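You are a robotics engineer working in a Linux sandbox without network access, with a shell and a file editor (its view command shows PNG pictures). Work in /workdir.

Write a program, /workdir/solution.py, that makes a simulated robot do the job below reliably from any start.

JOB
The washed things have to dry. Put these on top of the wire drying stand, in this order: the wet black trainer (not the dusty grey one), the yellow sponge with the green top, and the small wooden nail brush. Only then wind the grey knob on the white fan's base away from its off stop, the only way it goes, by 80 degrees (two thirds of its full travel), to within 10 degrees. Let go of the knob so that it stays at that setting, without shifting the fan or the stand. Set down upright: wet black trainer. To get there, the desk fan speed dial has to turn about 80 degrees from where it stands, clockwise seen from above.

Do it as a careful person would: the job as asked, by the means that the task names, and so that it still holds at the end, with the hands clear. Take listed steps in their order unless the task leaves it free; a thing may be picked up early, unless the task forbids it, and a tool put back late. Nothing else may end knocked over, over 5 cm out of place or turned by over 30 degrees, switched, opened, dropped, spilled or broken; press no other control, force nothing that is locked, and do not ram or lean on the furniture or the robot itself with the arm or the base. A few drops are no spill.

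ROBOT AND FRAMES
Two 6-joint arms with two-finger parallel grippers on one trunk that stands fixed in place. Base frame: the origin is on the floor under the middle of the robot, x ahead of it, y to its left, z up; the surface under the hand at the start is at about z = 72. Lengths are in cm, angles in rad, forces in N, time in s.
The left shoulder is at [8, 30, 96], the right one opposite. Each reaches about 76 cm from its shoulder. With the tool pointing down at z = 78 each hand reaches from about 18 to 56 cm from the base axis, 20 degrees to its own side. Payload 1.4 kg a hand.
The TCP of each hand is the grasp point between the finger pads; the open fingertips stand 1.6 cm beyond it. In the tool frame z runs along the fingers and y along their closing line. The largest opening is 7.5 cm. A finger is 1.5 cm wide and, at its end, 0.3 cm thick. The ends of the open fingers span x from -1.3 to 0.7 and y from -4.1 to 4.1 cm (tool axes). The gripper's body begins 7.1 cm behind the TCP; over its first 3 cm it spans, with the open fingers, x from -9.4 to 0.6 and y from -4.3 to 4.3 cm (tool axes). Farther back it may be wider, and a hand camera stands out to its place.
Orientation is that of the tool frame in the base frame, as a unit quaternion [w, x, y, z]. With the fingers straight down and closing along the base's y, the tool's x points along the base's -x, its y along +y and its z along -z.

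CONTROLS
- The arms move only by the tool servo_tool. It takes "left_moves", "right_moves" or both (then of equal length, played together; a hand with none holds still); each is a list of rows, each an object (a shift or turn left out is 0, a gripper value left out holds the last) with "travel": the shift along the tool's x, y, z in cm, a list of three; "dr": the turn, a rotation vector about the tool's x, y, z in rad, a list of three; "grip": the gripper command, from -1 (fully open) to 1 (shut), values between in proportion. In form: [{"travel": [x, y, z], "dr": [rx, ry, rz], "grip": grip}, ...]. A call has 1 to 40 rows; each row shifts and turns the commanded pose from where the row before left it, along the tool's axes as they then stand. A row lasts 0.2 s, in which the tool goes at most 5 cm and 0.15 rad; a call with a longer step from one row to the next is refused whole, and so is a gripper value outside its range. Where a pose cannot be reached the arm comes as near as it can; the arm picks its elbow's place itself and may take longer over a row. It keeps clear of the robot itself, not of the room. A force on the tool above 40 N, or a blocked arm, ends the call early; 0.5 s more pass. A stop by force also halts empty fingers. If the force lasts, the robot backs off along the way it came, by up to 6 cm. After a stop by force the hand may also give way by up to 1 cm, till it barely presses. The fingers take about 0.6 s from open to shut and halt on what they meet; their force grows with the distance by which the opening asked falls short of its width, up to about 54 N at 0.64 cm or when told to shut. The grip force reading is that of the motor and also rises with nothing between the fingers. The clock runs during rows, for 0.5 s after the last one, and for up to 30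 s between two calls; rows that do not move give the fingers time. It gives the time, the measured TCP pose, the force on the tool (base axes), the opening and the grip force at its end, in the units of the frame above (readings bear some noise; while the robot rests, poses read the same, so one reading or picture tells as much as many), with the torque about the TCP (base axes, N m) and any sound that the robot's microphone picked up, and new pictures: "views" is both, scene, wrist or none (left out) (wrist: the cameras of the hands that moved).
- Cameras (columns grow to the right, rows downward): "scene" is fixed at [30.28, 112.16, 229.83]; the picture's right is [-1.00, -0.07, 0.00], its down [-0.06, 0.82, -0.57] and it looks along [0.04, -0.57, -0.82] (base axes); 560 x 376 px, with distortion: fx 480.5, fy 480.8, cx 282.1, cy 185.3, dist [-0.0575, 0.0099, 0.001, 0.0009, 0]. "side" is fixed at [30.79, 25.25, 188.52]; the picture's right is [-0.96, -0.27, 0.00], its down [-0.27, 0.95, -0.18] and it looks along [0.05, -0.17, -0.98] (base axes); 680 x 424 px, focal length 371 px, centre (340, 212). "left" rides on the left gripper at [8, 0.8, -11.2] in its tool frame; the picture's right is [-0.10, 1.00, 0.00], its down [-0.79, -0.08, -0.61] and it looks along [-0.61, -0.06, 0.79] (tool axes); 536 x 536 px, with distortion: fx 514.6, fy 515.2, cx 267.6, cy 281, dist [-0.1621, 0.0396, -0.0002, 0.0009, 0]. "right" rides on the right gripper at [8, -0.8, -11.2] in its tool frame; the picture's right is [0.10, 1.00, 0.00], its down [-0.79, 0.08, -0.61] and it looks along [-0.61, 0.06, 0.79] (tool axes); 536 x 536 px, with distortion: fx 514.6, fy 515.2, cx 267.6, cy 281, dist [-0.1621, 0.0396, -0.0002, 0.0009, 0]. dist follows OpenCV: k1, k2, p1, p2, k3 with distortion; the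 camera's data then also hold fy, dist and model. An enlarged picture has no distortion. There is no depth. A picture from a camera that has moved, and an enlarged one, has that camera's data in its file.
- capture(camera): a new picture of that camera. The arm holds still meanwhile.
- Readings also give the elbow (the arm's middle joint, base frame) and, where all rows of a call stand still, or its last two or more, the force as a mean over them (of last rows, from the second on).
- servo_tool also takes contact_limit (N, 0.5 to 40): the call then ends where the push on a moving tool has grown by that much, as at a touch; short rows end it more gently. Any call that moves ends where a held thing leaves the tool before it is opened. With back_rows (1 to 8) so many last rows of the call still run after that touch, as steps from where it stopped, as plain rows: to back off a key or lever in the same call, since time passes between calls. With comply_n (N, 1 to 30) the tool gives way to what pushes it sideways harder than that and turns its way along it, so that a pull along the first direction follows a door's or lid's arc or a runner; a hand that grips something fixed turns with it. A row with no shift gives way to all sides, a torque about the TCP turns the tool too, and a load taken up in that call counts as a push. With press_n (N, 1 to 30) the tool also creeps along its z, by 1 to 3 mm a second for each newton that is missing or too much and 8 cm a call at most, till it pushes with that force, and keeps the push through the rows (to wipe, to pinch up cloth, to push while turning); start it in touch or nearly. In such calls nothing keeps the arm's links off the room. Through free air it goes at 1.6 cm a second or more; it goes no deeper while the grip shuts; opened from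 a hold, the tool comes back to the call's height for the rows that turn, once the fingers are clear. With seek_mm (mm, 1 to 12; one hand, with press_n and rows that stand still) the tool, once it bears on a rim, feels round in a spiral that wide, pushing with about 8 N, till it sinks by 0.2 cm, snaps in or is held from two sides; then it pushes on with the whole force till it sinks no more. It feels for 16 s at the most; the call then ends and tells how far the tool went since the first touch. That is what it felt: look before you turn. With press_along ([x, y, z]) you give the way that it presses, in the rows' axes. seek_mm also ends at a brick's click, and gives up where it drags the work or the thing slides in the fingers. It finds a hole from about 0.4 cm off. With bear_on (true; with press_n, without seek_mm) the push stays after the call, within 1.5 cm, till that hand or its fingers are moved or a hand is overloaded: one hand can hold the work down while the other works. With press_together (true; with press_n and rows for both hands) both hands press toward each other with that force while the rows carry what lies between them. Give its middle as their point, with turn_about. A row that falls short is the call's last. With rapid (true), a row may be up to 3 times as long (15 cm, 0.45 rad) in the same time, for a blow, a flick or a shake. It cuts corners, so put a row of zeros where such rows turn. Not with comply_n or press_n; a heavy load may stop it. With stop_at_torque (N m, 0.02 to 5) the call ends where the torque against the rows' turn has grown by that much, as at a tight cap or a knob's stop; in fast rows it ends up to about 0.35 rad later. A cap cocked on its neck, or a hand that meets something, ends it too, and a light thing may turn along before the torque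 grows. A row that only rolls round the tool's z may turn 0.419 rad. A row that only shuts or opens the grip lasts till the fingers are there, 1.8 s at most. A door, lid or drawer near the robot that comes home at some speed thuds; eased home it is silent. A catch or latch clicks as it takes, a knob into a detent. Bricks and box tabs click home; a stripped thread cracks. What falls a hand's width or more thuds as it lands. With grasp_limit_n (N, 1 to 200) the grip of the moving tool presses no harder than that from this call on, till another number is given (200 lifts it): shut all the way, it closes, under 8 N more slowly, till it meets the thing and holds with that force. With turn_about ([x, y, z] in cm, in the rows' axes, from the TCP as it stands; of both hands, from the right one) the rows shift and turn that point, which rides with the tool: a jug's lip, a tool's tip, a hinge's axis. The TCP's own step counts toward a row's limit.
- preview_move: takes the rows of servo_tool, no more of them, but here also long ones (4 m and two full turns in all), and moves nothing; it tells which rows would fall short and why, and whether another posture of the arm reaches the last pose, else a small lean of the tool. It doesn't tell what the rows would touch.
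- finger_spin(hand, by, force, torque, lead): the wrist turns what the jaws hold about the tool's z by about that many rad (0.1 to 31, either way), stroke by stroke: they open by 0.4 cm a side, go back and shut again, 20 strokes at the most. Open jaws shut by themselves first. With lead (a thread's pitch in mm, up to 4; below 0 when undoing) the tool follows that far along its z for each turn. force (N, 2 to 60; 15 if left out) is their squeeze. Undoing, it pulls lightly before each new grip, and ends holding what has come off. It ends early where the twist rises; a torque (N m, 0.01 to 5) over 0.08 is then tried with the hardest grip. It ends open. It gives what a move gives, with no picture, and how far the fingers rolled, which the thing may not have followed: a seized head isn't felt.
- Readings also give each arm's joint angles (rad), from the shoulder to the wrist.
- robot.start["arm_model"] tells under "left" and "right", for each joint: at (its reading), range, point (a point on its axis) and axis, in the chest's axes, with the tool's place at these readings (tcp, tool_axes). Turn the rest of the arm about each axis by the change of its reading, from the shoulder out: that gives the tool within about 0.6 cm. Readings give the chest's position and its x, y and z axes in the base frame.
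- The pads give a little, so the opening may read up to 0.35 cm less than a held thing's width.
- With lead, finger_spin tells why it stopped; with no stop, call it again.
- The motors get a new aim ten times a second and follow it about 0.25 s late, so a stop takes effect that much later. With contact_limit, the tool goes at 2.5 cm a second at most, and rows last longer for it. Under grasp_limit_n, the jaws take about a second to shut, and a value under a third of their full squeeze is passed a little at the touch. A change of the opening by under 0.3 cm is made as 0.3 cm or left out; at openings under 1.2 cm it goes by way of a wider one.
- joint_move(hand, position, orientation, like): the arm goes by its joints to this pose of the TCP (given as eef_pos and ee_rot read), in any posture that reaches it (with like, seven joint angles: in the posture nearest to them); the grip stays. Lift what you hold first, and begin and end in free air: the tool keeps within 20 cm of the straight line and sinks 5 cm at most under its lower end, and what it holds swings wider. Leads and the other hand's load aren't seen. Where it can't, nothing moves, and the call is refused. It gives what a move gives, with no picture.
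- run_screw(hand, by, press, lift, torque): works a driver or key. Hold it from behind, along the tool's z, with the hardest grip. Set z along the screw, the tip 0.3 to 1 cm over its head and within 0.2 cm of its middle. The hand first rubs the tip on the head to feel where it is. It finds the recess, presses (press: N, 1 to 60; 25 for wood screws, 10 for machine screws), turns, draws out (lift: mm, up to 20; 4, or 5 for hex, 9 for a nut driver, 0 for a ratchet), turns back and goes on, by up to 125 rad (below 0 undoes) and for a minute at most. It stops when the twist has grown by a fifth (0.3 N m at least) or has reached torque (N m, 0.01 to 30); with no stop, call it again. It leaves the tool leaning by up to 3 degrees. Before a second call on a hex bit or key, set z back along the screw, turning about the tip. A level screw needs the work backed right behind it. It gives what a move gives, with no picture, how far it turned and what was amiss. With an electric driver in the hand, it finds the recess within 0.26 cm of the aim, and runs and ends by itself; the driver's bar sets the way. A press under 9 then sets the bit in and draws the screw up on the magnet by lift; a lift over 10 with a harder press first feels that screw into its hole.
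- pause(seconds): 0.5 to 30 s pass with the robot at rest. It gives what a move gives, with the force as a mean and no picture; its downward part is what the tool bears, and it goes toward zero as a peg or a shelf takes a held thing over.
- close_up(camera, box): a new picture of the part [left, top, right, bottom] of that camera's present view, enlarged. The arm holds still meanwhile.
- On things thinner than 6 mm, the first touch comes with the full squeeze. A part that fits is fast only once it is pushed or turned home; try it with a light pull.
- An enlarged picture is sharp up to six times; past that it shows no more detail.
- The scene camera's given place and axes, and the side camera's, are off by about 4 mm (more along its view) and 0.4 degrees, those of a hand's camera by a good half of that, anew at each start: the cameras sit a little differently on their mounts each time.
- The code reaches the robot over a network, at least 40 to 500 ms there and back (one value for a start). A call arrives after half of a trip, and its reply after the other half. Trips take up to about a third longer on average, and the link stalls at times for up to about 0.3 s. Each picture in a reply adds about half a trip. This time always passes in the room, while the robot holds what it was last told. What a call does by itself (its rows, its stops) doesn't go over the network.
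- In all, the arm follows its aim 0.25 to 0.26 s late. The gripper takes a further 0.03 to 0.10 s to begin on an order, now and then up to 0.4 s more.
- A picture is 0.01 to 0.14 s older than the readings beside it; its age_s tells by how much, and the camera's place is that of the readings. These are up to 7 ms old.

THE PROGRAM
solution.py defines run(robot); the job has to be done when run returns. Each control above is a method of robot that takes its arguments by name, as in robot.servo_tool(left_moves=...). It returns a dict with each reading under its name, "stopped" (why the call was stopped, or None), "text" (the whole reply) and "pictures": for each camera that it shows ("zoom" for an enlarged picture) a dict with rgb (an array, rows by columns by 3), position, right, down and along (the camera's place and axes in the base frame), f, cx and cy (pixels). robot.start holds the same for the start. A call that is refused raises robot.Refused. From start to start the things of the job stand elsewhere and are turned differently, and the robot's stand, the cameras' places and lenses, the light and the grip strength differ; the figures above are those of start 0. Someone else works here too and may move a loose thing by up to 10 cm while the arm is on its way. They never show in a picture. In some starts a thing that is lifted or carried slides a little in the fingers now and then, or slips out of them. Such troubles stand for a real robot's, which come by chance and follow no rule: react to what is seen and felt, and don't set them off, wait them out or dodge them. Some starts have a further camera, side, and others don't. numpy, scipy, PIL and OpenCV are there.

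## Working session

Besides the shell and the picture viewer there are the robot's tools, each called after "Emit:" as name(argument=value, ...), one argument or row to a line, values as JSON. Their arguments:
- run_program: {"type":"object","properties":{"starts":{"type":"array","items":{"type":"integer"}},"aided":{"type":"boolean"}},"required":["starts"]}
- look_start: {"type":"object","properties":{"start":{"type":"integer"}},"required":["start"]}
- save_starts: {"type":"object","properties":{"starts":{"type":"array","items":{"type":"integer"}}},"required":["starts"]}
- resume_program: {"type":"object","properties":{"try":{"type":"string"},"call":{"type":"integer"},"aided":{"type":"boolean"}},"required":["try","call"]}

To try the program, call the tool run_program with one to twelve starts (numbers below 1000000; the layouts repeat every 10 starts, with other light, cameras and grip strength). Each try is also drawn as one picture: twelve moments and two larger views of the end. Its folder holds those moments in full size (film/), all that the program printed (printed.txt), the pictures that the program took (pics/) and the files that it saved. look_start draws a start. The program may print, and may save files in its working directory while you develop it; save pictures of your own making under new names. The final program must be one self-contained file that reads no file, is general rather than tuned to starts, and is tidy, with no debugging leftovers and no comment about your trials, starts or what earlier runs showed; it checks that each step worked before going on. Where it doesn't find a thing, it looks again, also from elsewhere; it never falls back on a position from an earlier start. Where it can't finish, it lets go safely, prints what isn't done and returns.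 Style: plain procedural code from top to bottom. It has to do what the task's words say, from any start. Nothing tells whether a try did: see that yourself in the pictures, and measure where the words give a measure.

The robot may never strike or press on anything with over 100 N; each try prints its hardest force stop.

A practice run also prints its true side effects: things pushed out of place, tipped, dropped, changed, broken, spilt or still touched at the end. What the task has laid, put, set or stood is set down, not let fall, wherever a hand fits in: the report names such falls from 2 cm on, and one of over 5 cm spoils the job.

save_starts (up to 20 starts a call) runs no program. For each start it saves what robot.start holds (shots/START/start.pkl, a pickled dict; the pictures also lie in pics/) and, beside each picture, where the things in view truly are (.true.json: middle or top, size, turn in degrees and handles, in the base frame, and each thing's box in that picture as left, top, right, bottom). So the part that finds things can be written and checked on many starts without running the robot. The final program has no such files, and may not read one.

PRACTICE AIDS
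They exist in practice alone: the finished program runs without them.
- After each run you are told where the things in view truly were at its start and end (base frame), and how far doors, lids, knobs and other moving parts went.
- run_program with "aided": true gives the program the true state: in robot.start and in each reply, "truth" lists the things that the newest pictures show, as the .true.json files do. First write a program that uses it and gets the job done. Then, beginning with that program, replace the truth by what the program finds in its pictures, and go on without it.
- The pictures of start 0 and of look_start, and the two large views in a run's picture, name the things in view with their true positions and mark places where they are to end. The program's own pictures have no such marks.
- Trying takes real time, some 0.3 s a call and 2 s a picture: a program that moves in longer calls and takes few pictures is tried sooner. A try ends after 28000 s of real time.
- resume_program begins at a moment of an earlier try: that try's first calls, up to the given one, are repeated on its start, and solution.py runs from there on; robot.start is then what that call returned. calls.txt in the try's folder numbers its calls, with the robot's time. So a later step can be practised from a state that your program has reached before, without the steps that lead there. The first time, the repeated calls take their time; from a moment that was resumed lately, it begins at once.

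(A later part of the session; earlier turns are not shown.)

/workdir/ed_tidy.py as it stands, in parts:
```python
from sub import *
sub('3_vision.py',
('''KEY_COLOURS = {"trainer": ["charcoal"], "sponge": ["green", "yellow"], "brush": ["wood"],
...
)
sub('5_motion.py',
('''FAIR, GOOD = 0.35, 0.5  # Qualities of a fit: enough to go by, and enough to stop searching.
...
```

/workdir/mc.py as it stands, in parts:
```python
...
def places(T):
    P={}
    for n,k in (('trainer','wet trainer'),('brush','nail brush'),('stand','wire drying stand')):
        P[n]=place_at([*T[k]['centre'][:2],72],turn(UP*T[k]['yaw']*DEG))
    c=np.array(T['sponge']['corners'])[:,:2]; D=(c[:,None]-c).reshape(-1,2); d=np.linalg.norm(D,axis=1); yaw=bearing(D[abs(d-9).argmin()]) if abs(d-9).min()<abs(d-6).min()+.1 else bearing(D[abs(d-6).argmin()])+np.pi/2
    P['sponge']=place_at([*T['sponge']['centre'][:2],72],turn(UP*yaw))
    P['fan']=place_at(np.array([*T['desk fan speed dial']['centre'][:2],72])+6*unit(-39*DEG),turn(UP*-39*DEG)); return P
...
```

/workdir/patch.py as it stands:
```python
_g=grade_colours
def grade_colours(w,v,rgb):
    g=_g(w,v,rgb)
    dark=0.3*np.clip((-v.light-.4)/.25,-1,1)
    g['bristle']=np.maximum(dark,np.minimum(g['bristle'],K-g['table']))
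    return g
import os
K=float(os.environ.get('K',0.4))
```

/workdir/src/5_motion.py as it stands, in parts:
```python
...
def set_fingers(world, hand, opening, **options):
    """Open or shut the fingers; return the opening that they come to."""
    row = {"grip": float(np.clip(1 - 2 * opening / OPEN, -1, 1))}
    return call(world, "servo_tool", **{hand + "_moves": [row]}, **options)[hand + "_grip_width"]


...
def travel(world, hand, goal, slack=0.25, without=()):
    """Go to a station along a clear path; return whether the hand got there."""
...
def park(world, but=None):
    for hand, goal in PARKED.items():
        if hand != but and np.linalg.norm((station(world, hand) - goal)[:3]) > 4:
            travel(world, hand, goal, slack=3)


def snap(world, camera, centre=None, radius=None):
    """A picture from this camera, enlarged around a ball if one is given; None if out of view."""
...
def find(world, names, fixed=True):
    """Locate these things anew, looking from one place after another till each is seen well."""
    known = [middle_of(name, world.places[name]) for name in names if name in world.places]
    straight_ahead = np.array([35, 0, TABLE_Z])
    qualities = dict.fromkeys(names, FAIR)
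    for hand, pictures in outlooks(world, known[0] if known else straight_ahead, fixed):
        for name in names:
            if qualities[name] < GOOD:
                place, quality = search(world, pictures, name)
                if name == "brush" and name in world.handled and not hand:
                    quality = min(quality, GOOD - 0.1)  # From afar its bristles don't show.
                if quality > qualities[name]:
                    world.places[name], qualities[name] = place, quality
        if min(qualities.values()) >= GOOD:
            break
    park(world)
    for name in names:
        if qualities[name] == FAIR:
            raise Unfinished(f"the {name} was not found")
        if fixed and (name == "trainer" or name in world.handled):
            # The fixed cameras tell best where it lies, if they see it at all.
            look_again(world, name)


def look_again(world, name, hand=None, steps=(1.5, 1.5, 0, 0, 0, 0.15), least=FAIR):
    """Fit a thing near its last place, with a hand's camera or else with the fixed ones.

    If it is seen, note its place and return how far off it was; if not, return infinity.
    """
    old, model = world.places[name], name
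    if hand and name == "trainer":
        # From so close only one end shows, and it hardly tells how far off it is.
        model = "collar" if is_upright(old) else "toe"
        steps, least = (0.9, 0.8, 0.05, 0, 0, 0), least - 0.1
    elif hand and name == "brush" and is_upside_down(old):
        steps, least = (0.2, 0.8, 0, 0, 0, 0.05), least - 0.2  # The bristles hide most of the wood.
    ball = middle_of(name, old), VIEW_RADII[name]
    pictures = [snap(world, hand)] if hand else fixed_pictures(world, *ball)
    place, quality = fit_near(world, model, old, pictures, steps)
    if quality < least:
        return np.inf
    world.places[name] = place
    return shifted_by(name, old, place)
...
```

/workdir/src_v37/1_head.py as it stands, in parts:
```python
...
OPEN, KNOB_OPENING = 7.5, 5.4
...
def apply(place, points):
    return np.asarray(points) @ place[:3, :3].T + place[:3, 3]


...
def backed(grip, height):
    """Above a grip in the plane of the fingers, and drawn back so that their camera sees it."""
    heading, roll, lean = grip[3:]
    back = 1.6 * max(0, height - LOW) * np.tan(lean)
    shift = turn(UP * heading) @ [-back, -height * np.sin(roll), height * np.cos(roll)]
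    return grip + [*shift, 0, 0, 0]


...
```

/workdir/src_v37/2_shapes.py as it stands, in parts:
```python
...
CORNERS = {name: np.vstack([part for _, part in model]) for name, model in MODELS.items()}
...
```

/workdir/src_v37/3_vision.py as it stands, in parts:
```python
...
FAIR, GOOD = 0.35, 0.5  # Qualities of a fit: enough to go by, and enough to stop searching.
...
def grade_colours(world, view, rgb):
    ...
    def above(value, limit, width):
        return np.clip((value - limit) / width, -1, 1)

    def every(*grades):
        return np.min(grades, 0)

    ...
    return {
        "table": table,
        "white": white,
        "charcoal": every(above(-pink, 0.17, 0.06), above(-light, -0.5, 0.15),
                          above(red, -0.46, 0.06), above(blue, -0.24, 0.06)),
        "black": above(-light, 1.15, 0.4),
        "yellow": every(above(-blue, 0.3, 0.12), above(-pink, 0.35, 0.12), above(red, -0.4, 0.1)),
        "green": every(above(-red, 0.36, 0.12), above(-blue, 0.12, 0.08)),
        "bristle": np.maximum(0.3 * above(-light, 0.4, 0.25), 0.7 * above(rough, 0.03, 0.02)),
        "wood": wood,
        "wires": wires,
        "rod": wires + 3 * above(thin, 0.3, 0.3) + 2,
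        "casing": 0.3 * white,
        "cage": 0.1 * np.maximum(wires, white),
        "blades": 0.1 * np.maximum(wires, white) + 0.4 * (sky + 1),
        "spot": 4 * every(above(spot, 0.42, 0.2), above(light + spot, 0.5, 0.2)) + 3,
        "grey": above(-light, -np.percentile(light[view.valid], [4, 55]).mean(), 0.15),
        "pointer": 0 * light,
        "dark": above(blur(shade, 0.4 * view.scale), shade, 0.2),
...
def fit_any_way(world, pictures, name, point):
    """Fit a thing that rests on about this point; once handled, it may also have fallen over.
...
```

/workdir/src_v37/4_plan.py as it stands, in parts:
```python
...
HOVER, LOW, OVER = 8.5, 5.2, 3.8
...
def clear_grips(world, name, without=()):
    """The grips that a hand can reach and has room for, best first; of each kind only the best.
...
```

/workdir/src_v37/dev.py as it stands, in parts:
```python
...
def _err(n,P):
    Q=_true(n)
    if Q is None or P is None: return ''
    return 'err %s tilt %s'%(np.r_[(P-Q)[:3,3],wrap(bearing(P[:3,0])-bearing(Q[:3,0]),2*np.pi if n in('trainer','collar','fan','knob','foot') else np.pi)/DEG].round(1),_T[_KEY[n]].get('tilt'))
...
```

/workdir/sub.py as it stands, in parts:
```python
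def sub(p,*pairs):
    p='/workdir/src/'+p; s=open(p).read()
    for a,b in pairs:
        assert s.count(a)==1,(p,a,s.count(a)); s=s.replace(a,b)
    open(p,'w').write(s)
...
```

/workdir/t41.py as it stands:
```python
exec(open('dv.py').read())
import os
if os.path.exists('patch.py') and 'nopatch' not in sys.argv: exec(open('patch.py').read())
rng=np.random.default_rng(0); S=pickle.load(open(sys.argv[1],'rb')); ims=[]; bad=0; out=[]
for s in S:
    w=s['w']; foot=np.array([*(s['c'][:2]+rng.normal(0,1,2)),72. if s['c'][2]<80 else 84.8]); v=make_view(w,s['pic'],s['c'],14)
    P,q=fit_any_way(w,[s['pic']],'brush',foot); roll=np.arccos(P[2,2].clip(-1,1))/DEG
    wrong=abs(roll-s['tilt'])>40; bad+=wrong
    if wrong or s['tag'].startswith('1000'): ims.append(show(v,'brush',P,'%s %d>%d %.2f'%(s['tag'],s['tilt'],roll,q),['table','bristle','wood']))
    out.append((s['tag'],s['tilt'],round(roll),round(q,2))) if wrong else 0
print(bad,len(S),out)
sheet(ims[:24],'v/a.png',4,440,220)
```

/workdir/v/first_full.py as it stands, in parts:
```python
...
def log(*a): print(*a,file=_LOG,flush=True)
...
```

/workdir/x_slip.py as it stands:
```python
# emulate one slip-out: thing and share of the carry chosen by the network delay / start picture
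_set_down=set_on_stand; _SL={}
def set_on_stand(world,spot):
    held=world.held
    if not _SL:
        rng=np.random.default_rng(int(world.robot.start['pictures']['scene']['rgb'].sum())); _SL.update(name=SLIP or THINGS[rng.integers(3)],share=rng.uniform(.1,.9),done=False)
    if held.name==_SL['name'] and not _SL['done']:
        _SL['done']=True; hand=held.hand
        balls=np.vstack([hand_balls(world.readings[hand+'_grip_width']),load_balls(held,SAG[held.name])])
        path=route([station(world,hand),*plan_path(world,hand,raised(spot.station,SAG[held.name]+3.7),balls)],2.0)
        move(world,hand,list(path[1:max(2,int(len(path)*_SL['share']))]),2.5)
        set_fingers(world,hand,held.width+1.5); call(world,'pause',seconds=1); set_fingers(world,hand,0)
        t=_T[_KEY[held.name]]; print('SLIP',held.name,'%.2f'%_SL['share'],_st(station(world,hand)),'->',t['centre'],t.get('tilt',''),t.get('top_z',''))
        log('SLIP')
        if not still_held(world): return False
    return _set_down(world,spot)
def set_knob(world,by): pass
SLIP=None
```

```bash
cd /workdir && rm patch.py && python3 - <<'EOF'
from sub import *
sub('3_vision.py',('''        "bristle": np.maximum(0.3 * above(-light, 0.4, 0.25), 0.7 * above(rough, 0.03, 0.02)),
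''','''        "bristle": np.maximum(0.3 * above(-light, 0.4, 0.25),
                              every(0.7 * above(rough, 0.03, 0.02), 0.4 - table)),
'''))
sub('5_motion.py',('''            look_again(world, name)

''','''            look_again(world, name)
        if name == "brush" and name in world.handled:
            look_along(world, name)


def look_along(world, name):
    """See from just over a thing which side it lies on: from aside, the brush hides its bristles."""
    grips = clear_grips(world, name)
    if not grips:
        return
    hand, corners = grips[0].hand, apply(world.places[name], CORNERS[name])
    under = np.array([*corners.mean(0)[:2], corners[:, 2].min()])
    set_fingers(world, hand, OPEN)
    if travel(world, hand, backed(grips[0].station, HOVER), slack=0.8):
        place, quality = fit_any_way(world, [snap(world, hand)], name, under)
        log('   along q %.2f'%quality,place[:3,3].round(1),place[:3,2].round(1),_err(name,place)) #DEV
        if quality > FAIR:
            world.places[name] = place
    park(world)

'''))
EOF
sed -i "s/^print(bad,len(S),out)/print(bad,len(S),out); print({k:sorted(v)[:8] for k,v in Q.items()})/; s/^    wrong=abs/    Q.setdefault((round(s['tilt']\/90),bool(s['c'][2]>80)),[]).append(float(round(q,2))); wrong=abs/; s/out=\[\]/out=[]; Q={}/" t41.py; export OMP_NUM_THREADS=1 OPENBLAS_NUM_THREADS=1; python3 t41.py bset2.pkl; awk 'length>100 && !/#DEV/' src/[1-9]*.py
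```

```text
0 124 []
{(0, False): [0.58, 0.67, 0.7, 0.73, 0.74, 0.75, 0.75, 0.76], (1, False): [0.91, 0.95, 0.96, 0.97], (0, True): [0.39, 0.5, 0.52, 0.59, 0.65, 0.71, 0.72, 0.72], (2, False): [0.0, 0.29, 0.32, 0.75, 0.77, 0.83, 0.85, 0.92], (2, True): [0.59, 0.71], (1, True): [0.37]}
    """See from just over a thing which side it lies on: from aside, the brush hides its bristles."""
```

```bash
cd /workdir && python3 - <<'EOF'
from sub import *
sub('5_motion.py',('''    """See from just over a thing which side it lies on: from aside, the brush hides its bristles."""''','''    """See from just over a thing which side it lies on; from aside, the bristles may be hidden."""'''),
('''        if quality > FAIR:
            world.places[name] = place
    park(world)''','''        if quality > 0.22:
            world.places[name] = place
    park(world)'''))
EOF
sed "s/^SLIP=None/SLIP='brush'/" x_slip.py > x_slipb.py; ./build.sh dev x_slipb.py; awk 'length>100 && !/#DEV/' src/[1-9]*.py
```

```text
1585 solution.py
```

Emit:
run_program(
  starts=[170,171,172,173,174,175,176,177,178,179],
  aided=true,
)

```text
start 170: the program ran to its end; ended at 511 s after 227 calls; force stops 0; side effects: none; picture: runs/062_start170/film.png
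truly, at the start (base frame, cm): wet trainer middle [39.6, 39.9, 77.5], turned -78.0 degrees; wire drying stand top [57.4, 5.8, 84.8], turned -154.0 degrees; sponge middle [38.1, -32.7, 73.6]; nail brush middle [31.5, 12.0, 73.7], turned 63.0 degrees; desk fan speed dial middle [61.3, -28.2, 76.7], turned to 0.0 degrees (shut 0.0, open 120.0); desk fan vanes middle [63.5, -30.0, 98.5], turned to -0.6 degrees (shut 0.0, open 180.0); desk fan middle [66.7, -32.6, 91.9], turned -129.0 degrees; wire drying stand middle [57.4, 5.8, 78.4], turned -154.0 degrees
truly, at the end (base frame, cm): wet trainer middle [60.3, 7.7, 90.3], turned -36.0 degrees; wire drying stand top [57.4, 5.8, 84.8], turned -153.0 degrees; sponge middle [54.2, -3.0, 86.4]; nail brush middle [46.7, 4.7, 86.5], turned 147.0 degrees; desk fan speed dial middle [61.3, -28.2, 76.7], turned to 0.0 degrees (shut 0.0, open 120.0); desk fan vanes middle [63.5, -30.0, 98.5], turned to -0.6 degrees (shut 0.0, open 180.0)
truly, parts that move: desk fan speed dial turns from 0 (shut) to 120 (open) degrees: 0 at the start, 0 to 0 on the way, 0 at the end; desk fan vanes turns from 0 (shut) to 180 (open) degrees: -0.6 at the start, -0.6 to -0.6 on the way, -0.6 at the end
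SLIP brush 0.62 37.5 10.2 93.4 3.9 0.1 28.6 -> [29.0, 0.1, 73.7] 180 
Done: trainer, sponge and brush are on the stand, and the knob is set.

start 171: the program ran to its end; ended at 264 s after 111 calls; force stops 0; side effects: nail brush tipped; nail brush on the floor; nail brush was dropped, not set down; picture: runs/062_start171/film.png
truly, at the start (base frame, cm): wet trainer middle [33.0, 32.4, 77.5], turned -66.0 degrees; wire drying stand top [58.2, 3.7, 84.8], turned -93.0 degrees; sponge middle [34.2, -17.0, 73.6]; nail brush middle [38.3, 10.6, 73.7], turned 118.0 degrees; desk fan speed dial middle [61.3, -28.2, 76.7], turned to 0.0 degrees (shut 0.0, open 120.0); desk fan vanes middle [63.5, -30.0, 98.5], turned to -0.6 degrees (shut 0.0, open 180.0); desk fan middle [66.7, -32.6, 91.9], turned -129.0 degrees; wire drying stand middle [58.2, 3.7, 78.4], turned -93.0 degrees
truly, at the end (base frame, cm): wet trainer middle [59.3, 10.3, 90.3], turned -51.0 degrees; wire drying stand top [58.2, 3.7, 84.8], turned -93.0 degrees; sponge middle [53.6, -4.8, 86.4]; desk fan speed dial middle [61.3, -28.2, 76.7], turned to 0.0 degrees (shut 0.0, open 120.0); desk fan vanes middle [63.5, -30.0, 98.5], turned to -0.6 degrees (shut 0.0, open 180.0)
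truly, parts that move: desk fan speed dial turns from 0 (shut) to 120 (open) degrees: 0 at the start, 0 to 0 on the way, 0 at the end; desk fan vanes turns from 0 (shut) to 180 (open) degrees: -0.6 at the start, -0.6 to -0.6 on the way, -0.6 at the end
SLIP brush 0.66 41.9 14.4 92.8 -56.0 11.5 28.1 -> [-13.2, -34.6, 1.7] 180 
Not done: brush on the stand, knob set (the brush was not found).

start 172: the program ran to its end; ended at 293 s after 139 calls; force stops 0; side effects: none; picture: runs/062_start172/film.png
truly, at the start (base frame, cm): wet trainer middle [42.0, 41.7, 77.5], turned -95.0 degrees; wire drying stand top [60.4, 4.9, 84.8], turned -96.0 degrees; sponge middle [46.3, -22.0, 73.6]; nail brush middle [35.2, 1.8, 73.7], turned 12.0 degrees; desk fan speed dial middle [66.3, -28.2, 76.7], turned to 0.0 degrees (shut 0.0, open 120.0); desk fan vanes middle [68.5, -30.0, 98.5], turned to -0.6 degrees (shut 0.0, open 180.0); desk fan middle [71.7, -32.6, 91.9], turned -129.0 degrees; wire drying stand middle [60.4, 4.9, 78.4], turned -96.0 degrees
truly, at the end (base frame, cm): wet trainer middle [60.3, 12.3, 90.3], turned -41.0 degrees; wire drying stand top [60.4, 4.9, 84.8], turned -96.0 degrees; sponge middle [65.1, -3.6, 86.4]; nail brush middle [51.9, -1.0, 86.5], turned 74.0 degrees; desk fan speed dial middle [66.3, -28.2, 76.7], turned to 0.0 degrees (shut 0.0, open 120.0)
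truly, parts that move: desk fan speed dial turns from 0 (shut) to 120 (open) degrees: 0 at the start, 0 to 0 on the way, 0 at the end; desk fan vanes turns from 0 (shut) to 180 (open) degrees: -0.6 at the start, -0.6 to -0.6 on the way, -0.6 at the end
SLIP brush 0.88 49.7 -2.4 92.9 29.9 0.6 29.4 -> [49.1, -2.3, 86.5] 0 
Done: trainer, sponge and brush are on the stand, and the knob is set.

start 173: the program ran to its end; ended at 920 s after 360 calls; force stops 0; side effects: none; picture: runs/062_start173/film.png
truly, at the start (base frame, cm): wet trainer middle [49.3, 30.1, 77.5], turned 180.0 degrees; wire drying stand top [58.8, 0.8, 84.8], turned -180.0 degrees; sponge middle [33.5, -22.6, 73.6]; nail brush middle [28.6, 0.5, 73.7], turned 42.0 degrees; desk fan speed dial middle [61.3, -28.2, 76.7], turned to 0.0 degrees (shut 0.0, open 120.0); desk fan vanes middle [63.5, -30.0, 98.5], turned to -0.6 degrees (shut 0.0, open 180.0); desk fan middle [66.7, -32.6, 91.9], turned -129.0 degrees; wire drying stand middle [58.8, 0.8, 78.4], turned -180.0 degrees
truly, at the end (base frame, cm): wet trainer middle [53.4, 9.1, 90.3], turned 179.0 degrees; wire drying stand top [58.8, 0.8, 84.8], turned -180.0 degrees; sponge middle [49.6, -3.5, 86.4]; nail brush middle [63.9, -6.3, 86.5], turned -149.0 degrees; desk fan speed dial middle [61.3, -28.2, 76.7], turned to 0.0 degrees (shut 0.0, open 120.0); desk fan vanes middle [63.5, -30.0, 98.5], turned to -0.6 degrees (shut 0.0, open 180.0)
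truly, parts that move: desk fan speed dial turns from 0 (shut) to 120 (open) degrees: 0 at the start, 0 to 0 on the way, 0 at the end; desk fan vanes turns from 0 (shut) to 180 (open) degrees: -0.6 at the start, -0.6 to -0.6 on the way, -0.6 at the end
SLIP brush 0.19 33.5 -1.1 86.0 53.9 0.1 23.0 -> [26.1, 0.5, 73.7] 180 
Done: trainer, sponge and brush are on the stand, and the knob is set.

start 174: the program ran to its end; ended at 313 s after 134 calls; force stops 0; side effects: none; picture: runs/062_start174/film.png
truly, at the start (base frame, cm): wet trainer middle [32.7, 36.1, 77.5], turned 26.0 degrees; wire drying stand top [53.4, -0.4, 84.8], turned 166.0 degrees; sponge middle [29.0, -14.1, 73.6]; nail brush middle [27.9, 9.2, 73.7], turned -127.0 degrees; desk fan speed dial middle [56.3, -33.2, 76.7], turned to 0.0 degrees (shut 0.0, open 120.0); desk fan vanes middle [58.5, -35.0, 98.5], turned to -0.6 degrees (shut 0.0, open 180.0); desk fan middle [61.7, -37.6, 91.9], turned -129.0 degrees; wire drying stand middle [53.4, -0.4, 78.4], turned 166.0 degrees; desk fan cord middle [76.3, -47.8, 73.2]
truly, at the end (base frame, cm): wet trainer middle [43.3, 3.9, 90.3], turned -100.0 degrees; wire drying stand top [53.4, -0.4, 84.8], turned 166.0 degrees; sponge middle [57.3, 0.6, 86.4]; nail brush middle [51.4, -8.8, 86.5], turned 157.0 degrees; desk fan speed dial middle [56.3, -33.2, 76.7], turned to 0.0 degrees (shut 0.0, open 120.0); desk fan vanes middle [58.5, -35.0, 98.5], turned to -0.6 degrees (shut 0.0, open 180.0); desk fan middle [61.7, -37.6, 91.9], turned -129.0 degrees
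truly, parts that move: desk fan speed dial turns from 0 (shut) to 120 (open) degrees: 0 at the start, 0 to 0 on the way, 0 at the end; desk fan vanes turns from 0 (shut) to 180 (open) degrees: -0.6 at the start, -0.6 to -0.6 on the way, -0.6 at the end
SLIP brush 0.36 32.5 6.3 96.2 44.1 0.6 21.1 -> [31.1, 4.3, 73.7] 0 
Done: trainer, sponge and brush are on the stand, and the knob is set.

start 175: the program ran to its end; ended at 482 s after 204 calls; force stops 0; side effects: none; picture: runs/062_start175/film.png
truly, at the start (base frame, cm): wet trainer middle [51.5, 33.1, 77.5], turned -178.0 degrees; wire drying stand top [53.1, 4.3, 84.8], turned -80.0 degrees; sponge middle [38.5, -26.2, 73.6]; nail brush middle [29.2, 6.0, 73.7], turned 65.0 degrees; desk fan speed dial middle [61.3, -28.2, 76.7], turned to 0.0 degrees (shut 0.0, open 120.0); desk fan vanes middle [63.5, -30.0, 98.5], turned to -0.6 degrees (shut 0.0, open 180.0); desk fan middle [66.7, -32.6, 91.9], turned -129.0 degrees; wire drying stand middle [53.1, 4.3, 78.4], turned -80.0 degrees
truly, at the end (base frame, cm): wet trainer middle [51.3, 10.9, 90.3], turned 180.0 degrees; wire drying stand top [53.1, 4.3, 84.8], turned -80.0 degrees; sponge middle [58.8, -3.8, 86.4]; nail brush middle [47.0, -4.2, 86.5], turned 76.0 degrees; desk fan speed dial middle [61.3, -28.2, 76.7], turned to 0.0 degrees (shut 0.0, open 120.0); desk fan vanes middle [63.5, -30.0, 98.5], turned to -0.6 degrees (shut 0.0, open 180.0)
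truly, parts that move: desk fan speed dial turns from 0 (shut) to 120 (open) degrees: 0 at the start, 0 to 0 on the way, 0 at the end; desk fan vanes turns from 0 (shut) to 180 (open) degrees: -0.6 at the start, -0.6 to -0.6 on the way, -0.6 at the end
SLIP brush 0.45 33.1 -0.2 88.9 71.1 0.1 28.5 -> [32.7, 0.0, 73.7] 0 
Done: trainer, sponge and brush are on the stand, and the knob is set.

start 176: the program ran to its end; ended at 368 s after 145 calls; force stops 0; side effects: none; picture: runs/062_start176/film.png
truly, at the start (base frame, cm): wet trainer middle [53.0, 39.5, 77.5], turned 133.0 degrees; wire drying stand top [49.1, 2.7, 84.8], turned 91.0 degrees; sponge middle [29.5, -24.0, 73.6]; nail brush middle [29.2, 13.4, 73.7], turned -105.0 degrees; desk fan speed dial middle [61.3, -28.2, 76.7], turned to 0.0 degrees (shut 0.0, open 120.0); desk fan vanes middle [63.5, -30.0, 98.5], turned to -0.6 degrees (shut 0.0, open 180.0); desk fan middle [66.7, -32.6, 91.9], turned -129.0 degrees; wire drying stand middle [49.1, 2.7, 78.4], turned 91.0 degrees
truly, at the end (base frame, cm): wet trainer middle [49.0, 10.0, 90.3], turned -155.0 degrees; wire drying stand top [49.1, 2.7, 84.8], turned 91.0 degrees; sponge middle [54.4, -4.0, 86.4]; nail brush middle [41.2, -3.6, 86.5], turned -81.0 degrees; desk fan speed dial middle [61.3, -28.2, 76.7], turned to 0.0 degrees (shut 0.0, open 120.0); desk fan vanes middle [63.5, -30.0, 98.5], turned to -0.6 degrees (shut 0.0, open 180.0)
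truly, parts that move: desk fan speed dial turns from 0 (shut) to 120 (open) degrees: 0 at the start, 0 to 0 on the way, 0 at the end; desk fan vanes turns from 0 (shut) to 180 (open) degrees: -0.6 at the start, -0.6 to -0.6 on the way, -0.6 at the end
SLIP brush 0.84 34.1 -4.8 94.5 -76.7 0.6 22.1 -> [34.8, -6.8, 73.7] 0 
Done: trainer, sponge and brush are on the stand, and the knob is set.

start 177: the program ran to its end; ended at 276 s after 127 calls; force stops 0; side effects: nail brush tipped; nail brush was dropped, not set down; picture: runs/062_start177/film.png
truly, at the start (base frame, cm): wet trainer middle [43.2, 36.4, 77.5], turned 170.0 degrees; wire drying stand top [58.0, 5.5, 84.8], turned 83.0 degrees; sponge middle [44.2, -23.5, 73.6]; nail brush middle [36.4, 16.0, 73.7], turned 152.0 degrees; desk fan speed dial middle [66.3, -28.2, 76.7], turned to 0.0 degrees (shut 0.0, open 120.0); desk fan vanes middle [68.5, -30.0, 98.5], turned to -0.6 degrees (shut 0.0, open 180.0); wire drying stand middle [58.0, 5.5, 78.4], turned 83.0 degrees; desk fan middle [71.7, -32.6, 91.9], turned -129.0 degrees
truly, at the end (base frame, cm): wet trainer middle [55.6, 13.4, 90.3], turned 148.0 degrees; wire drying stand top [58.0, 5.5, 84.8], turned 83.0 degrees; sponge middle [63.6, -3.6, 86.4]; desk fan speed dial middle [66.3, -28.2, 76.7], turned to 0.0 degrees (shut 0.0, open 120.0)
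truly, parts that move: desk fan speed dial turns from 0 (shut) to 120 (open) degrees: 0 at the start, 0 to 0 on the way, 0 at the end; desk fan vanes turns from 0 (shut) to 180 (open) degrees: -0.6 at the start, -0.6 to -0.6 on the way, -0.6 at the end
SLIP brush 0.81 43.9 2.0 93.1 -50.2 0.7 29.1 -> [22.0, 0.9, 6.3] 180 
Not done: brush on the stand, knob set (the brush was not found).

start 178: the program ran to its end; ended at 660 s after 301 calls; force stops 0; side effects: none; picture: runs/062_start178/film.png
truly, at the start (base frame, cm): wet trainer middle [36.9, 36.9, 77.5], turned 47.0 degrees; wire drying stand top [49.9, 3.6, 84.8], turned 176.0 degrees; sponge middle [30.0, -29.0, 73.6]; nail brush middle [24.9, 5.3, 73.7], turned 91.0 degrees; desk fan speed dial middle [56.3, -28.2, 76.7], turned to 0.0 degrees (shut 0.0, open 120.0); wire drying stand middle [49.9, 3.6, 78.4], turned 176.0 degrees; desk fan vanes middle [58.5, -30.0, 98.5], turned to -0.6 degrees (shut 0.0, open 180.0); desk fan middle [61.7, -32.6, 91.9], turned -129.0 degrees
truly, at the end (base frame, cm): wet trainer middle [52.8, 9.2, 90.3], turned -20.0 degrees; wire drying stand top [50.7, 3.6, 84.8], turned 177.0 degrees; sponge middle [44.4, -1.5, 86.4]; nail brush middle [54.1, -4.6, 86.5], turned -31.0 degrees; desk fan speed dial middle [56.3, -28.2, 76.7], turned to 0.0 degrees (shut 0.0, open 120.0); desk fan vanes middle [58.5, -30.0, 98.5], turned to -0.6 degrees (shut 0.0, open 180.0); desk fan middle [61.7, -32.6, 91.9], turned -129.0 degrees
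truly, parts that move: desk fan speed dial turns from 0 (shut) to 120 (open) degrees: 0 at the start, 0 to 0 on the way, 0 at the end; desk fan vanes turns from 0 (shut) to 180 (open) degrees: -0.6 at the start, -0.6 to -0.6 on the way, -0.6 at the end
SLIP brush 0.42 32.0 -1.5 101.8 55.6 0.4 28.5 -> [28.1, -0.5, 73.7] 180 
Done: trainer, sponge and brush are on the stand, and the knob is set.

start 179: the program ran to its end; ended at 285 s after 129 calls; force stops 0; side effects: none; picture: runs/062_start179/film.png
truly, at the start (base frame, cm): wet trainer middle [46.7, 40.6, 77.5], turned -136.0 degrees; wire drying stand top [51.6, 4.8, 84.8], turned 89.0 degrees; sponge middle [28.9, -14.9, 73.6]; nail brush middle [29.2, 14.9, 73.7], turned 52.0 degrees; desk fan speed dial middle [61.3, -28.2, 76.7], turned to 0.0 degrees (shut 0.0, open 120.0); desk fan vanes middle [63.5, -30.0, 98.5], turned to -0.6 degrees (shut 0.0, open 180.0); desk fan middle [66.7, -32.6, 91.9], turned -129.0 degrees; wire drying stand middle [51.6, 4.8, 78.4], turned 89.0 degrees
truly, at the end (base frame, cm): wet trainer middle [51.7, 13.8, 90.3], turned 145.0 degrees; wire drying stand top [51.6, 4.8, 84.8], turned 89.0 degrees; sponge middle [54.1, -3.6, 86.4]; nail brush middle [44.5, 4.6, 86.5], turned 21.0 degrees; desk fan speed dial middle [61.3, -28.2, 76.7], turned to 0.0 degrees (shut 0.0, open 120.0); desk fan vanes middle [63.5, -30.0, 98.5], turned to -0.6 degrees (shut 0.0, open 180.0)
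truly, parts that move: desk fan speed dial turns from 0 (shut) to 120 (open) degrees: 0 at the start, 0 to 0 on the way, 0 at the end; desk fan vanes turns from 0 (shut) to 180 (open) degrees: -0.6 at the start, -0.6 to -0.6 on the way, -0.6 at the end
SLIP brush 0.18 30.3 15.3 81.8 54.9 -0.4 29.0 -> [29.7, 14.6, 73.7] 0 
Done: trainer, sponge and brush are on the stand, and the knob is set.
```

```bash
cd /workdir && for s in 173 178 175 170; do echo "=== $s"; awk '/^SLIP/{f=1} f' runs/062_start$s/log.txt | grep -E "== plan|along|search|truth|STOP|grip 1.00|NONE" | cut -c1-170; done
```

```text
=== 173
 249.7 r n1 grip 1.00 33.5 -1.1 86.0 53.9 0.1 23.0 w 0.0 F [-2  0 -2]  
   search brush #27 q 0.37 (array([23.8,  1.8, 73.8]), array([ 0.8, -0.6,  0. ])) err [-2.3  1.3  1.8  1.9] tilt 180
   search brush #28 q 0.55 (array([24.8,  1.8, 73.8]), array([ 0.8, -0.6,  0. ])) err [-1.3  1.3  1.8 -1. ] tilt 180
   along q 0.56 [23.9 -3.9 75.3] [ 0. -0. -1.] err [-2.2 -4.4  3.3  1. ] tilt 180
== plan brush RIGHTING ('left', '25.3 -1.7 73.9 -125.0 0.0 49.0', '11.6', '->', '34.0 30.0 79.3 80.0 0.0 -49.0', '25.8')
   search brush #35 q 0.33 (array([23.8,  1.9, 73.8]), array([ 0.8, -0.6,  0. ])) err [-2.3  1.4  1.8  2.4] tilt 180
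   search brush #36 q 0.55 (array([24. , -4.3, 75.3]), array([ 0., -0., -1.])) err [-2.1 -4.8  3.3  2.5] tilt 180
   along q 0.22 [23.3 -1.6 75.3] [-0. -0. -1.] err [-2.8 -2.1  3.3 89.8] tilt 180
== plan brush RIGHTING ('left', '25.4 -2.1 73.9 -108.5 0.0 49.0', '9.8', '->', '34.0 30.0 79.3 80.0 0.0 -49.0', '24.0')
   search brush #42 q 0.58 (array([24. , -4.2, 75.3]), array([ 0., -0., -1.])) err [-2.1 -4.7  3.3  2.7] tilt 180
   along q 0.00 [ 19.2 -12.   72. ] [0. 0. 1.] err [ -6.9 -12.5   0.  -65.4] tilt 180
== plan brush RIGHTING ('left', '25.4 -2.0 73.9 -123.3 0.0 49.0', '9.7', '->', '34.0 30.0 79.3 80.0 0.0 -49.0', '23.9')
      truth nail brush [26.6, 0.5, 73.7] 63.0 179 
 431.1 l n1 grip 1.00 25.1 -1.7 74.8 -117.7 1.1 50.3 w 3.6 F [0 3 7]  
      truth nail brush [25.2, 1.9, 76.3] 63.0 175 
      truth nail brush [25.9, 1.2, 77.7] 63.0 177 
      truth nail brush [33.5, 24.5, 85.6] -127.0 105 
      truth nail brush [34.8, 28.8, 85.1] 33.0 86 
 448.6 l n1 grip 1.00 34.4 29.7 84.0 79.0 -1.5 -49.2 w 3.6 F [0 1 0]  
      truth nail brush [35.0, 35.0, 76.8] -11.0 90 
      truth nail brush [34.8, 35.2, 76.8] 13.0 89 
      truth nail brush [34.5, 35.1, 76.7] 145.0 90 
   search brush #47 q 0.23 (array([33.3, 33.1, 73.8]), array([-0.6,  0.8,  0. ])) err [ -1.2  -2.    1.8 -41.6] tilt 90
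   search brush #48 q 0.74 (array([39.3, 36.3, 73.8]), array([ 0.1, -1. ,  0. ])) err [  4.8   1.2   1.8 -76.7] tilt 90
   along q 0.82 [37.9 34.8 72. ] [0. 0. 1.] err [  3.4  -0.3   0.  -84.7] tilt 90
== plan brush None
== plan brush RIGHTING ('left', '37.9 34.8 74.3 -2.7 0.0 21.0', '4.5', '->', '44.0 30.0 74.3 0.0 0.0 21.0', '13.8')
 523.9 l n1 grip 1.00 39.6 32.7 74.4 -12.5 0.0 21.2 w 0.0 F [-2  1  0]  
   search brush #55 q 0.23 (array([33.4, 33.2, 73.8]), array([-0.6,  0.8,  0. ])) err [ -1.1  -1.9   1.8 -41.6] tilt 90
   search brush #56 q 0.67 (array([39.3, 35.7, 73.8]), array([ 0., -1.,  0.])) err [  4.8   0.6   1.8 -80.4] tilt 90
   along q 0.76 [40.9 34.7 72. ] [0. 0. 1.] err [  6.4  -0.4   0.  -84.9] tilt 90
== plan brush None
== plan brush RIGHTING ('left', '40.9 34.7 74.3 -2.9 0.0 21.0', '4.5', '->', '44.0 30.0 74.3 0.0 0.0 21.0', '13.8')
 593.5 l n1 grip 1.00 41.8 32.1 74.5 -14.0 -0.0 21.4 w 0.0 F [ 0 -1  1]  
   search brush #63 q 0.23 (array([33.4, 33.2, 73.8]), array([-0.6,  0.8,  0. ])) err [ -1.1  -1.9   1.8 -42.5] tilt 90
   search brush #64 q 0.65 (array([38.5, 35.9, 73.8]), array([ 0., -1.,  0.])) err [  4.    0.8   1.8 -81.7] tilt 90
   along q 0.71 [40.9 34.6 72. ] [0. 0. 1.] err [  6.4  -0.5   0.  -85.3] tilt 90
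== plan brush None
== plan brush RIGHTING ('left', '40.9 34.6 74.3 -3.3 0.0 28.0', '4.4', '->', '49.0 30.0 74.3 0.0 0.0 28.0', '13.7')
 661.7 l n1 grip 1.00 41.5 32.7 74.4 -0.2 -0.4 28.4 w 0.0 F [0 1 2]  
   search brush #70 q 0.62 (array([39.3, 35.8, 73.8]), array([-0., -1.,  0.])) err [  4.8   0.7   1.8 -82.4] tilt 90
   along q 0.74 [36.8 37.1 73.8] [-0.1 -1.   0. ] err [  2.3   2.    1.8 -86.4] tilt 90
== plan brush RIGHTING ('left', '36.7 35.5 75.1 -4.4 0.0 28.0', '4.4', '->', '49.0 30.0 74.8 0.0 -60.0 28.0', '20.6')
      truth nail brush [34.5, 34.9, 76.8] -126.0 90 
 711.6 l n1 grip 1.00 37.9 35.0 76.7 -8.1 0.2 28.5 w 2.96 F [-1  0  2]  
      truth nail brush [33.5, 34.8, 81.2] -1.0 90 
      truth nail brush [46.9, 29.3, 79.6] 93.0 32 
      truth nail brush [47.2, 29.3, 75.5] 92.0 29 
      truth nail brush [47.3, 29.2, 75.4] 92.0 28 
      truth nail brush [47.3, 29.2, 75.1] 92.0 21 
      truth nail brush [47.1, 29.6, 73.7] 96.0 0 
   search brush #75 q 0.72 (array([46.5, 29.5, 72. ]), array([0., 0., 1.])) err [-0.6 -0.1  0.  -2.7] tilt 0
   search brush #76 q 0.89 (array([50.2, 27.4, 72. ]), array([0., 0., 1.])) err [ 3.1 -2.2  0.   1.1] tilt 0
   along q 0.95 [47.8 28.8 72. ] [0. 0. 1.] err [ 0.7 -0.8  0.  -1.3] tilt 0
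== plan brush None
== plan brush RIGHTING ('left', '47.8 28.8 74.3 -85.3 0.0 21.0', '4.5', '->', '44.0 30.0 74.3 0.0 0.0 21.0', '13.8')
      truth nail brush [47.3, 29.7, 73.7] 98.0 0 
 797.5 l n1 grip 1.00 47.7 29.0 74.4 -84.1 0.2 21.1 w 3.6 F [2 0 2]  
      truth nail brush [46.5, 29.7, 77.4] 98.0 2 
      truth nail brush [47.3, 29.7, 78.8] 98.0 1 
      truth nail brush [43.4, 29.9, 78.3] -178.0 6 
      truth nail brush [44.0, 29.9, 73.8] -178.0 4 
      truth nail brush [44.1, 30.0, 73.7] -178.0 0 
   search brush #83 q 0.76 (array([43.4, 29.8, 72. ]), array([0., 0., 1.])) err [-0.7 -0.2  0.   1.1] tilt 0
   search brush #84 q 0.96 (array([46.2, 28. , 72. ]), array([0., 0., 1.])) err [ 2.1 -2.   0.  -0.6] tilt 0
   along q 0.93 [45.3 29.4 72. ] [0. 0. 1.] err [ 1.2 -0.6  0.  -1.5] tilt 0
== plan brush ('right', '42.4 29.0 75.1 15.5 28.0 49.0', '-6.0', '->', '63.1 -6.8 87.1 30.3 14.0 49.0', '5.0')
      truth nail brush [44.0, 30.4, 73.9] -161.0 9 
 876.3 r n1 grip 1.00 43.1 30.7 75.8 19.8 28.5 49.5 w 3.8 F [-3 -7  2]  
      truth nail brush [43.2, 27.7, 75.8] -161.0 8 
      truth nail brush [43.8, 28.2, 77.9] -160.0 9 
      truth nail brush [63.3, -6.5, 91.3] -151.0 2 
      truth nail brush [64.0, -6.3, 86.5] -149.0 1 
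      truth nail brush [64.5, -6.1, 86.5] -149.0 0 
      truth wet trainer [53.4, 9.1, 90.3] 179.0 0 
      truth nail brush [64.3, -6.1, 86.5] -149.0 0 
      truth nail brush [64.1, -6.2, 86.5] -149.0 0 
      truth nail brush [63.9, -6.3, 86.5] -149.0 1 
=== 178
 203.1 r n1 grip 1.00 32.0 -1.5 101.8 55.6 0.4 28.5 w 0.0 F [ 0 -1 -2]  
   search brush #23 q 0.64 (array([28.6, -0.2, 72. ]), array([0., 0., 1.])) err [0.5 0.3 0.  2.8] tilt 180
   search brush #24 q 0.84 (array([27.2,  0.7, 75.3]), array([ 0., -0., -1.])) err [-0.9  1.2  3.3  4.6] tilt 180
   along q 0.87 [27.2 -1.8 75.3] [ 0. -0. -1.] err [-0.9 -1.3  3.3 -4.6] tilt 180
   search brush #29 q 0.63 (array([28.6, -0.3, 72. ]), array([0., 0., 1.])) err [0.5 0.2 0.  1.6] tilt 180
   search brush #30 q 0.84 (array([27.4,  0.9, 75.3]), array([ 0., -0., -1.])) err [-0.7  1.4  3.3  2.6] tilt 180
   along q 0.78 [27.9 -1.5 75.3] [ 0. -0. -1.] err [-0.2 -1.   3.3 -2.4] tilt 180
== plan brush RIGHTING ('left', '27.9 -1.5 73.9 -137.4 0.0 0.0', '-8.7', '->', '44.0 45.0 73.9 20.0 0.0 0.0', '0.5')
   search brush #36 q 0.83 (array([27.5,  0.9, 75.3]), array([ 0., -0., -1.])) err [-0.6  1.4  3.3  3. ] tilt 180
   along q 0.83 [27.2  0.3 75.3] [ 0. -0. -1.] err [-0.9  0.8  3.3  1.4] tilt 180
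== plan brush RIGHTING ('left', '27.2 0.3 73.9 46.4 0.0 21.0', '-7.0', '->', '49.0 45.0 73.9 20.0 0.0 21.0', '2.3')
      truth wet trainer [52.8, 9.2, 90.3] -19.0 0 
      truth sponge [44.4, -1.5, 86.4]   
      truth nail brush [28.2, -0.6, 73.7] 31.0 180 
      truth wire drying stand [50.7, 3.6, 78.4] 177.0 0 
 320.1 l n5  28.1 -1.8 76.1 49.0 -2.7 23.7 w 6.16 F [0 0 1] STOP stopped in row 5 (left hand): the force on the tool changed by as much as w 
   search brush #41 q 0.66 (array([28.7, -0.4, 72. ]), array([0., 0., 1.])) err [0.5 0.2 0.  2.5] tilt 180
   search brush #42 q 0.84 (array([27.4,  0.8, 75.3]), array([ 0., -0., -1.])) err [-0.8  1.4  3.3  3.6] tilt 180
   along q 0.83 [27.2 -2.  75.3] [ 0. -0. -1.] err [-1.  -1.4  3.3 -3.4] tilt 180
== plan brush RIGHTING ('left', '27.2 -2.0 73.9 -137.4 0.0 7.0', '-8.2', '->', '49.0 45.0 73.9 20.0 0.0 7.0', '1.0')
   search brush #49 q 0.65 (array([28.6, -0.3, 72. ]), array([0., 0., 1.])) err [0.4 0.3 0.  3.4] tilt 180
   search brush #50 q 0.85 (array([27.5,  0.9, 75.3]), array([ 0., -0., -1.])) err [-0.7  1.5  3.3  4.7] tilt 180
   along q 0.81 [27.5 -1.8 75.3] [ 0. -0. -1.] err [-0.7 -1.2  3.3 -2.9] tilt 180
== plan brush RIGHTING ('left', '29.7 -0.6 74.1 -136.9 15.0 0.0', '-11.7', '->', '44.0 45.0 74.1 20.0 0.0 0.0', '-2.4')
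      truth nail brush [28.2, -0.5, 73.8] 44.0 176 
 433.0 l n1 grip 1.00 29.3 1.2 74.0 -133.9 15.4 -0.1 w 3.72 F [-1  1  2]  
      truth nail brush [27.4, 0.8, 78.3] 44.0 177 
      truth nail brush [45.0, 45.3, 78.6] -162.0 165 
      truth nail brush [45.5, 45.6, 74.0] -162.0 166 
      truth nail brush [45.6, 45.5, 74.0] -162.0 168 
      truth nail brush [45.5, 45.6, 73.7] -161.0 180 
   search brush #57 q 0.77 (array([45.8, 45.5, 72. ]), array([0., 0., 1.])) err [ 0.3 -0.1  0.  -0.4] tilt 180
   search brush #58 q 0.82 (array([44.3, 45.1, 75.3]), array([ 0., -0., -1.])) err [-1.2 -0.5  3.3  1.1] tilt 180
   along q 0.70 [45.4 44.9 75.3] [ 0. -0. -1.] err [-0.1 -0.7  3.3 -0.8] tilt 180
== plan brush RIGHTING ('left', '42.9 44.1 73.9 18.2 0.0 49.0', '12.7', '->', '34.0 30.0 79.3 80.0 0.0 -49.0', '26.9')
      truth nail brush [45.8, 45.1, 73.7] -157.0 180 
 508.7 l n1 grip 1.00 43.9 44.0 74.0 15.7 0.2 49.0 w 3.61 F [-1  0  1]  
      truth nail brush [45.5, 44.7, 77.4] -160.0 170 
      truth nail brush [33.5, 28.5, 81.7] 78.0 76 
      truth nail brush [33.4, 28.4, 81.7] 77.0 76 
 518.5 l n1 grip 1.00 34.2 30.2 84.3 79.2 -0.9 -47.5 w 3.5 F [ 1 -1  0]  
      truth nail brush [33.4, 30.5, 76.1] 82.0 41 
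 523.0 l n32  34.3 33.4 77.7 80.3 0.6 -44.7 w 2.77 F [1 0 0] STOP stopped in row 17 (left hand): the held thing left the tool; the commanded  
      truth nail brush [34.2, 32.1, 73.7] 73.0 0 
   search brush #65 q 0.88 (array([31.7, 32.8, 73.8]), array([ 1. , -0.3,  0. ])) err [-2.5  0.7  1.8  1. ] tilt 0
   search brush #66 q 0.83 (array([34.2, 31.1, 73.8]), array([-1. ,  0.2,  0. ])) err [ 0.  -1.   1.8  3.6] tilt 0
   along q 0.84 [33.2 32.  72. ] [0. 0. 1.] err [-1.  -0.1  0.   1. ] tilt 0
== plan brush ('left', '33.2 32.0 74.3 74.0 0.0 35.0', '3.9', '->', '54.4 -4.1 87.1 -20.8 0.0 35.0', '12.3')
      truth nail brush [34.4, 37.4, 73.7] 73.0 0 
      truth nail brush [34.6, 41.2, 73.7] 73.0 0 
   search brush #72 q 0.88 (array([32.7, 40.8, 72. ]), array([0., 0., 1.])) err [-1.9 -0.4  0.   0.6] tilt 0
   along q 0.84 [34.6 41.3 72. ] [0. 0. 1.] err [0.  0.1 0.  0.5] tilt 0
== plan brush ('left', '34.6 41.3 74.3 73.5 0.0 35.0', '3.9', '->', '54.4 -4.1 87.1 -30.8 0.0 35.0', '11.6')
      truth nail brush [34.8, 41.2, 73.7] 72.0 0 
 623.8 l n1 grip 1.00 35.1 41.6 74.4 73.5 -0.3 35.0 w 3.57 F [0 0 1]  
      truth nail brush [34.3, 41.0, 78.1] 72.0 1 
      truth nail brush [53.9, -3.4, 91.7] -31.0 4 
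      truth nail brush [54.1, -4.3, 91.5] -32.0 4 
      truth nail brush [54.4, -4.7, 86.5] -32.0 1 
      truth nail brush [54.8, -5.0, 86.5] -32.0 0 
      truth nail brush [54.7, -5.0, 86.5] -32.0 0 
      truth nail brush [54.3, -4.7, 86.6] -32.0 1 
      truth nail brush [54.1, -4.5, 86.7] -32.0 2 
      truth nail brush [54.1, -4.6, 86.5] -31.0 0 
=== 175
 391.2 r n1 grip 1.00 33.1 -0.2 88.9 71.1 0.1 28.5 w 0.0 F [ 0  1 -2]  
   search brush #44 q 0.94 (array([32.9, -0.3, 72. ]), array([0., 0., 1.])) err [ 0.2 -0.3  0.  -0.2] tilt 0
   search brush #45 q 0.96 (array([31.5, -0.3, 72. ]), array([0., 0., 1.])) err [-1.2 -0.3  0.  -2.2] tilt 0
   along q 0.83 [32.6  0.3 72. ] [0. 0. 1.] err [-0.1  0.3  0.   1. ] tilt 0
== plan brush ('right', '32.1 -1.2 74.3 71.0 0.0 35.0', '2.7', '->', '47.0 -4.7 87.1 75.9 0.0 35.0', '13.7')
      truth nail brush [32.4, 0.2, 73.7] 70.0 0 
 449.9 r n1 grip 1.00 32.4 -0.0 74.4 70.4 -0.1 34.9 w 3.57 F [ 0 -1  1]  
      truth nail brush [31.7, -0.4, 77.6] 70.0 2 
      truth nail brush [32.2, 0.1, 78.6] 70.0 0 
      truth nail brush [47.0, -4.2, 92.0] 75.0 2 
      truth nail brush [46.8, -4.3, 91.0] 75.0 0 
      truth nail brush [47.3, -4.0, 86.5] 75.0 0 
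      truth nail brush [47.3, -3.9, 86.5] 75.0 0 
      truth nail brush [47.1, -4.0, 86.6] 75.0 1 
      truth nail brush [46.9, -4.2, 86.6] 75.0 2 
      truth nail brush [47.0, -4.2, 86.5] 76.0 0 
=== 170
 202.2 l n1 grip 1.00 37.5 10.2 93.4 3.9 0.1 28.6 w 0.0 F [-1  0 -1]  
   search brush #24 q 0.47 (array([29.9, -1.8, 73.8]), array([-0.7,  0.8,  0. ])) err [ 0.9 -1.9  1.8  0.2] tilt 180
   search brush #25 q 0.79 (array([27.5, -0.6, 75.3]), array([ 0., -0., -1.])) err [-1.5 -0.7  3.3 -1.9] tilt 180
   along q 0.79 [29.9  1.6 75.3] [ 0. -0. -1.] err [0.9 1.5 3.3 5.7] tilt 180
== plan brush RIGHTING ('right', '28.2 -0.3 73.9 61.7 0.0 42.0', '1.8', '->', '34.0 -30.0 79.3 -80.0 0.0 -56.0', '15.7')
      truth nail brush [28.7, 0.2, 73.7] -126.0 179 
 250.9 r n1 grip 1.00 29.0 0.9 74.2 58.3 -0.2 42.2 w 3.6 F [-2 -1  3]  
      truth nail brush [28.2, -0.3, 77.6] -126.0 178 
      truth nail brush [28.4, 0.1, 78.5] -125.0 179 
      truth nail brush [34.8, -26.5, 83.7] 52.0 91 
      truth nail brush [35.6, -30.2, 84.1] -68.0 82 
      truth nail brush [35.6, -30.1, 84.2] -69.0 82 
 265.8 r n1 grip 1.00 34.5 -29.7 84.0 -79.1 1.3 -55.7 w 3.63 F [0 1 1]  
      truth nail brush [35.6, -35.4, 76.7] -17.0 90 
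   search brush #32 q 0.35 (array([ 38. , -36.6,  73.8]), array([-1. , -0.2,  0. ])) err [ 2.4 -1.2  1.8  9.3] tilt 90
   search brush #33 q 0.84 (array([ 37.8, -37.3,  73.8]), array([-0.1,  1. ,  0. ])) err [  2.2  -1.9   1.8 -88.7] tilt 90
   along q 0.73 [ 39.4 -37.7  73.8] [-0.2  1.   0. ] err [  3.8  -2.3   1.8 -82.9] tilt 90
== plan brush RIGHTING ('right', '39.2 -36.1 75.1 9.1 0.0 14.0', '4.1', '->', '39.0 -30.0 74.8 0.0 60.0 14.0', '18.7')
      truth nail brush [35.1, -35.0, 76.7] -87.0 86 
 324.4 r n1 grip 1.00 37.7 -34.5 75.9 22.4 0.1 13.8 w 2.94 F [ 3 -2  0]  
      truth nail brush [34.7, -34.9, 81.3] -73.0 86 
      truth nail brush [37.3, -30.8, 81.5] -92.0 32 
      truth nail brush [37.3, -30.7, 75.7] -92.0 31 
      truth nail brush [37.4, -30.5, 75.6] -92.0 30 
      truth nail brush [30.3, -31.8, 73.7] -86.0 180 
   search brush #40 q 0.40 (array([ 29.6, -31.8,  72. ]), array([0., 0., 1.])) err [-0.7  0.   0.  -0.6] tilt 180
   search brush #41 q 0.89 (array([ 32. , -32.7,  73.8]), array([-1. , -0.2,  0. ])) err [ 1.7 -0.9  1.8  6.4] tilt 180
   along q 0.91 [ 29.3 -31.8  75.3] [ 0.  0. -1.] err [-1.  -0.   3.3  5.6] tilt 180
== plan brush RIGHTING ('left', '28.9 -29.3 73.9 -80.4 0.0 49.0', '12.7', '->', '34.0 30.0 79.3 80.0 0.0 -49.0', '26.9')
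      truth nail brush [30.8, -31.9, 73.7] -86.0 180 
 393.6 l n1 grip 1.00 30.9 -30.1 74.1 -88.1 -0.1 48.7 w 3.6 F [-2  3  1]  
      truth nail brush [30.5, -31.4, 76.4] -86.0 179 
      truth nail brush [30.5, -31.8, 78.4] -86.0 180 
      truth nail brush [32.4, 24.3, 82.7] 61.0 96 
      truth nail brush [33.8, 29.7, 81.2] -100.0 84 
 409.6 l n1 grip 1.00 33.9 29.6 83.6 79.7 -1.1 -49.9 w 3.6 F [ 0 -1  0]  
      truth nail brush [35.0, 35.7, 73.7] -97.0 0 
   search brush #48 q 0.73 (array([38. , 36.3, 73.8]), array([-1. ,  0.1,  0. ])) err [3.  0.6 1.8 3.4] tilt 0
   search brush #49 q 0.87 (array([34.2, 34.4, 72. ]), array([0., 0., 1.])) err [-0.8 -1.3  0.  -1.4] tilt 0
   along q 0.91 [34.1 34.6 72. ] [0. 0. 1.] err [-0.9 -1.1  0.  -3.6] tilt 0
== plan brush ('left', '34.1 34.6 74.3 79.4 0.0 21.0', '4.5', '->', '47.8 4.1 87.1 -35.7 0.0 21.0', '14.5')
      truth nail brush [34.9, 35.7, 73.7] -96.0 0 
 477.9 l n1 grip 1.00 34.6 36.6 74.4 80.6 -0.6 21.2 w 3.63 F [-1 -1  1]  
      truth nail brush [34.0, 35.5, 78.0] -96.0 2 
      truth nail brush [46.7, 4.6, 91.6] 149.0 4 
      truth nail brush [46.6, 4.6, 91.6] 149.0 4 
      truth nail brush [46.7, 4.6, 91.6] 149.0 4 
      truth nail brush [46.9, 4.4, 86.6] 148.0 2 
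      truth nail brush [46.6, 4.6, 86.7] 148.0 2 
      truth nail brush [46.7, 4.7, 86.5] 147.0 0 
```

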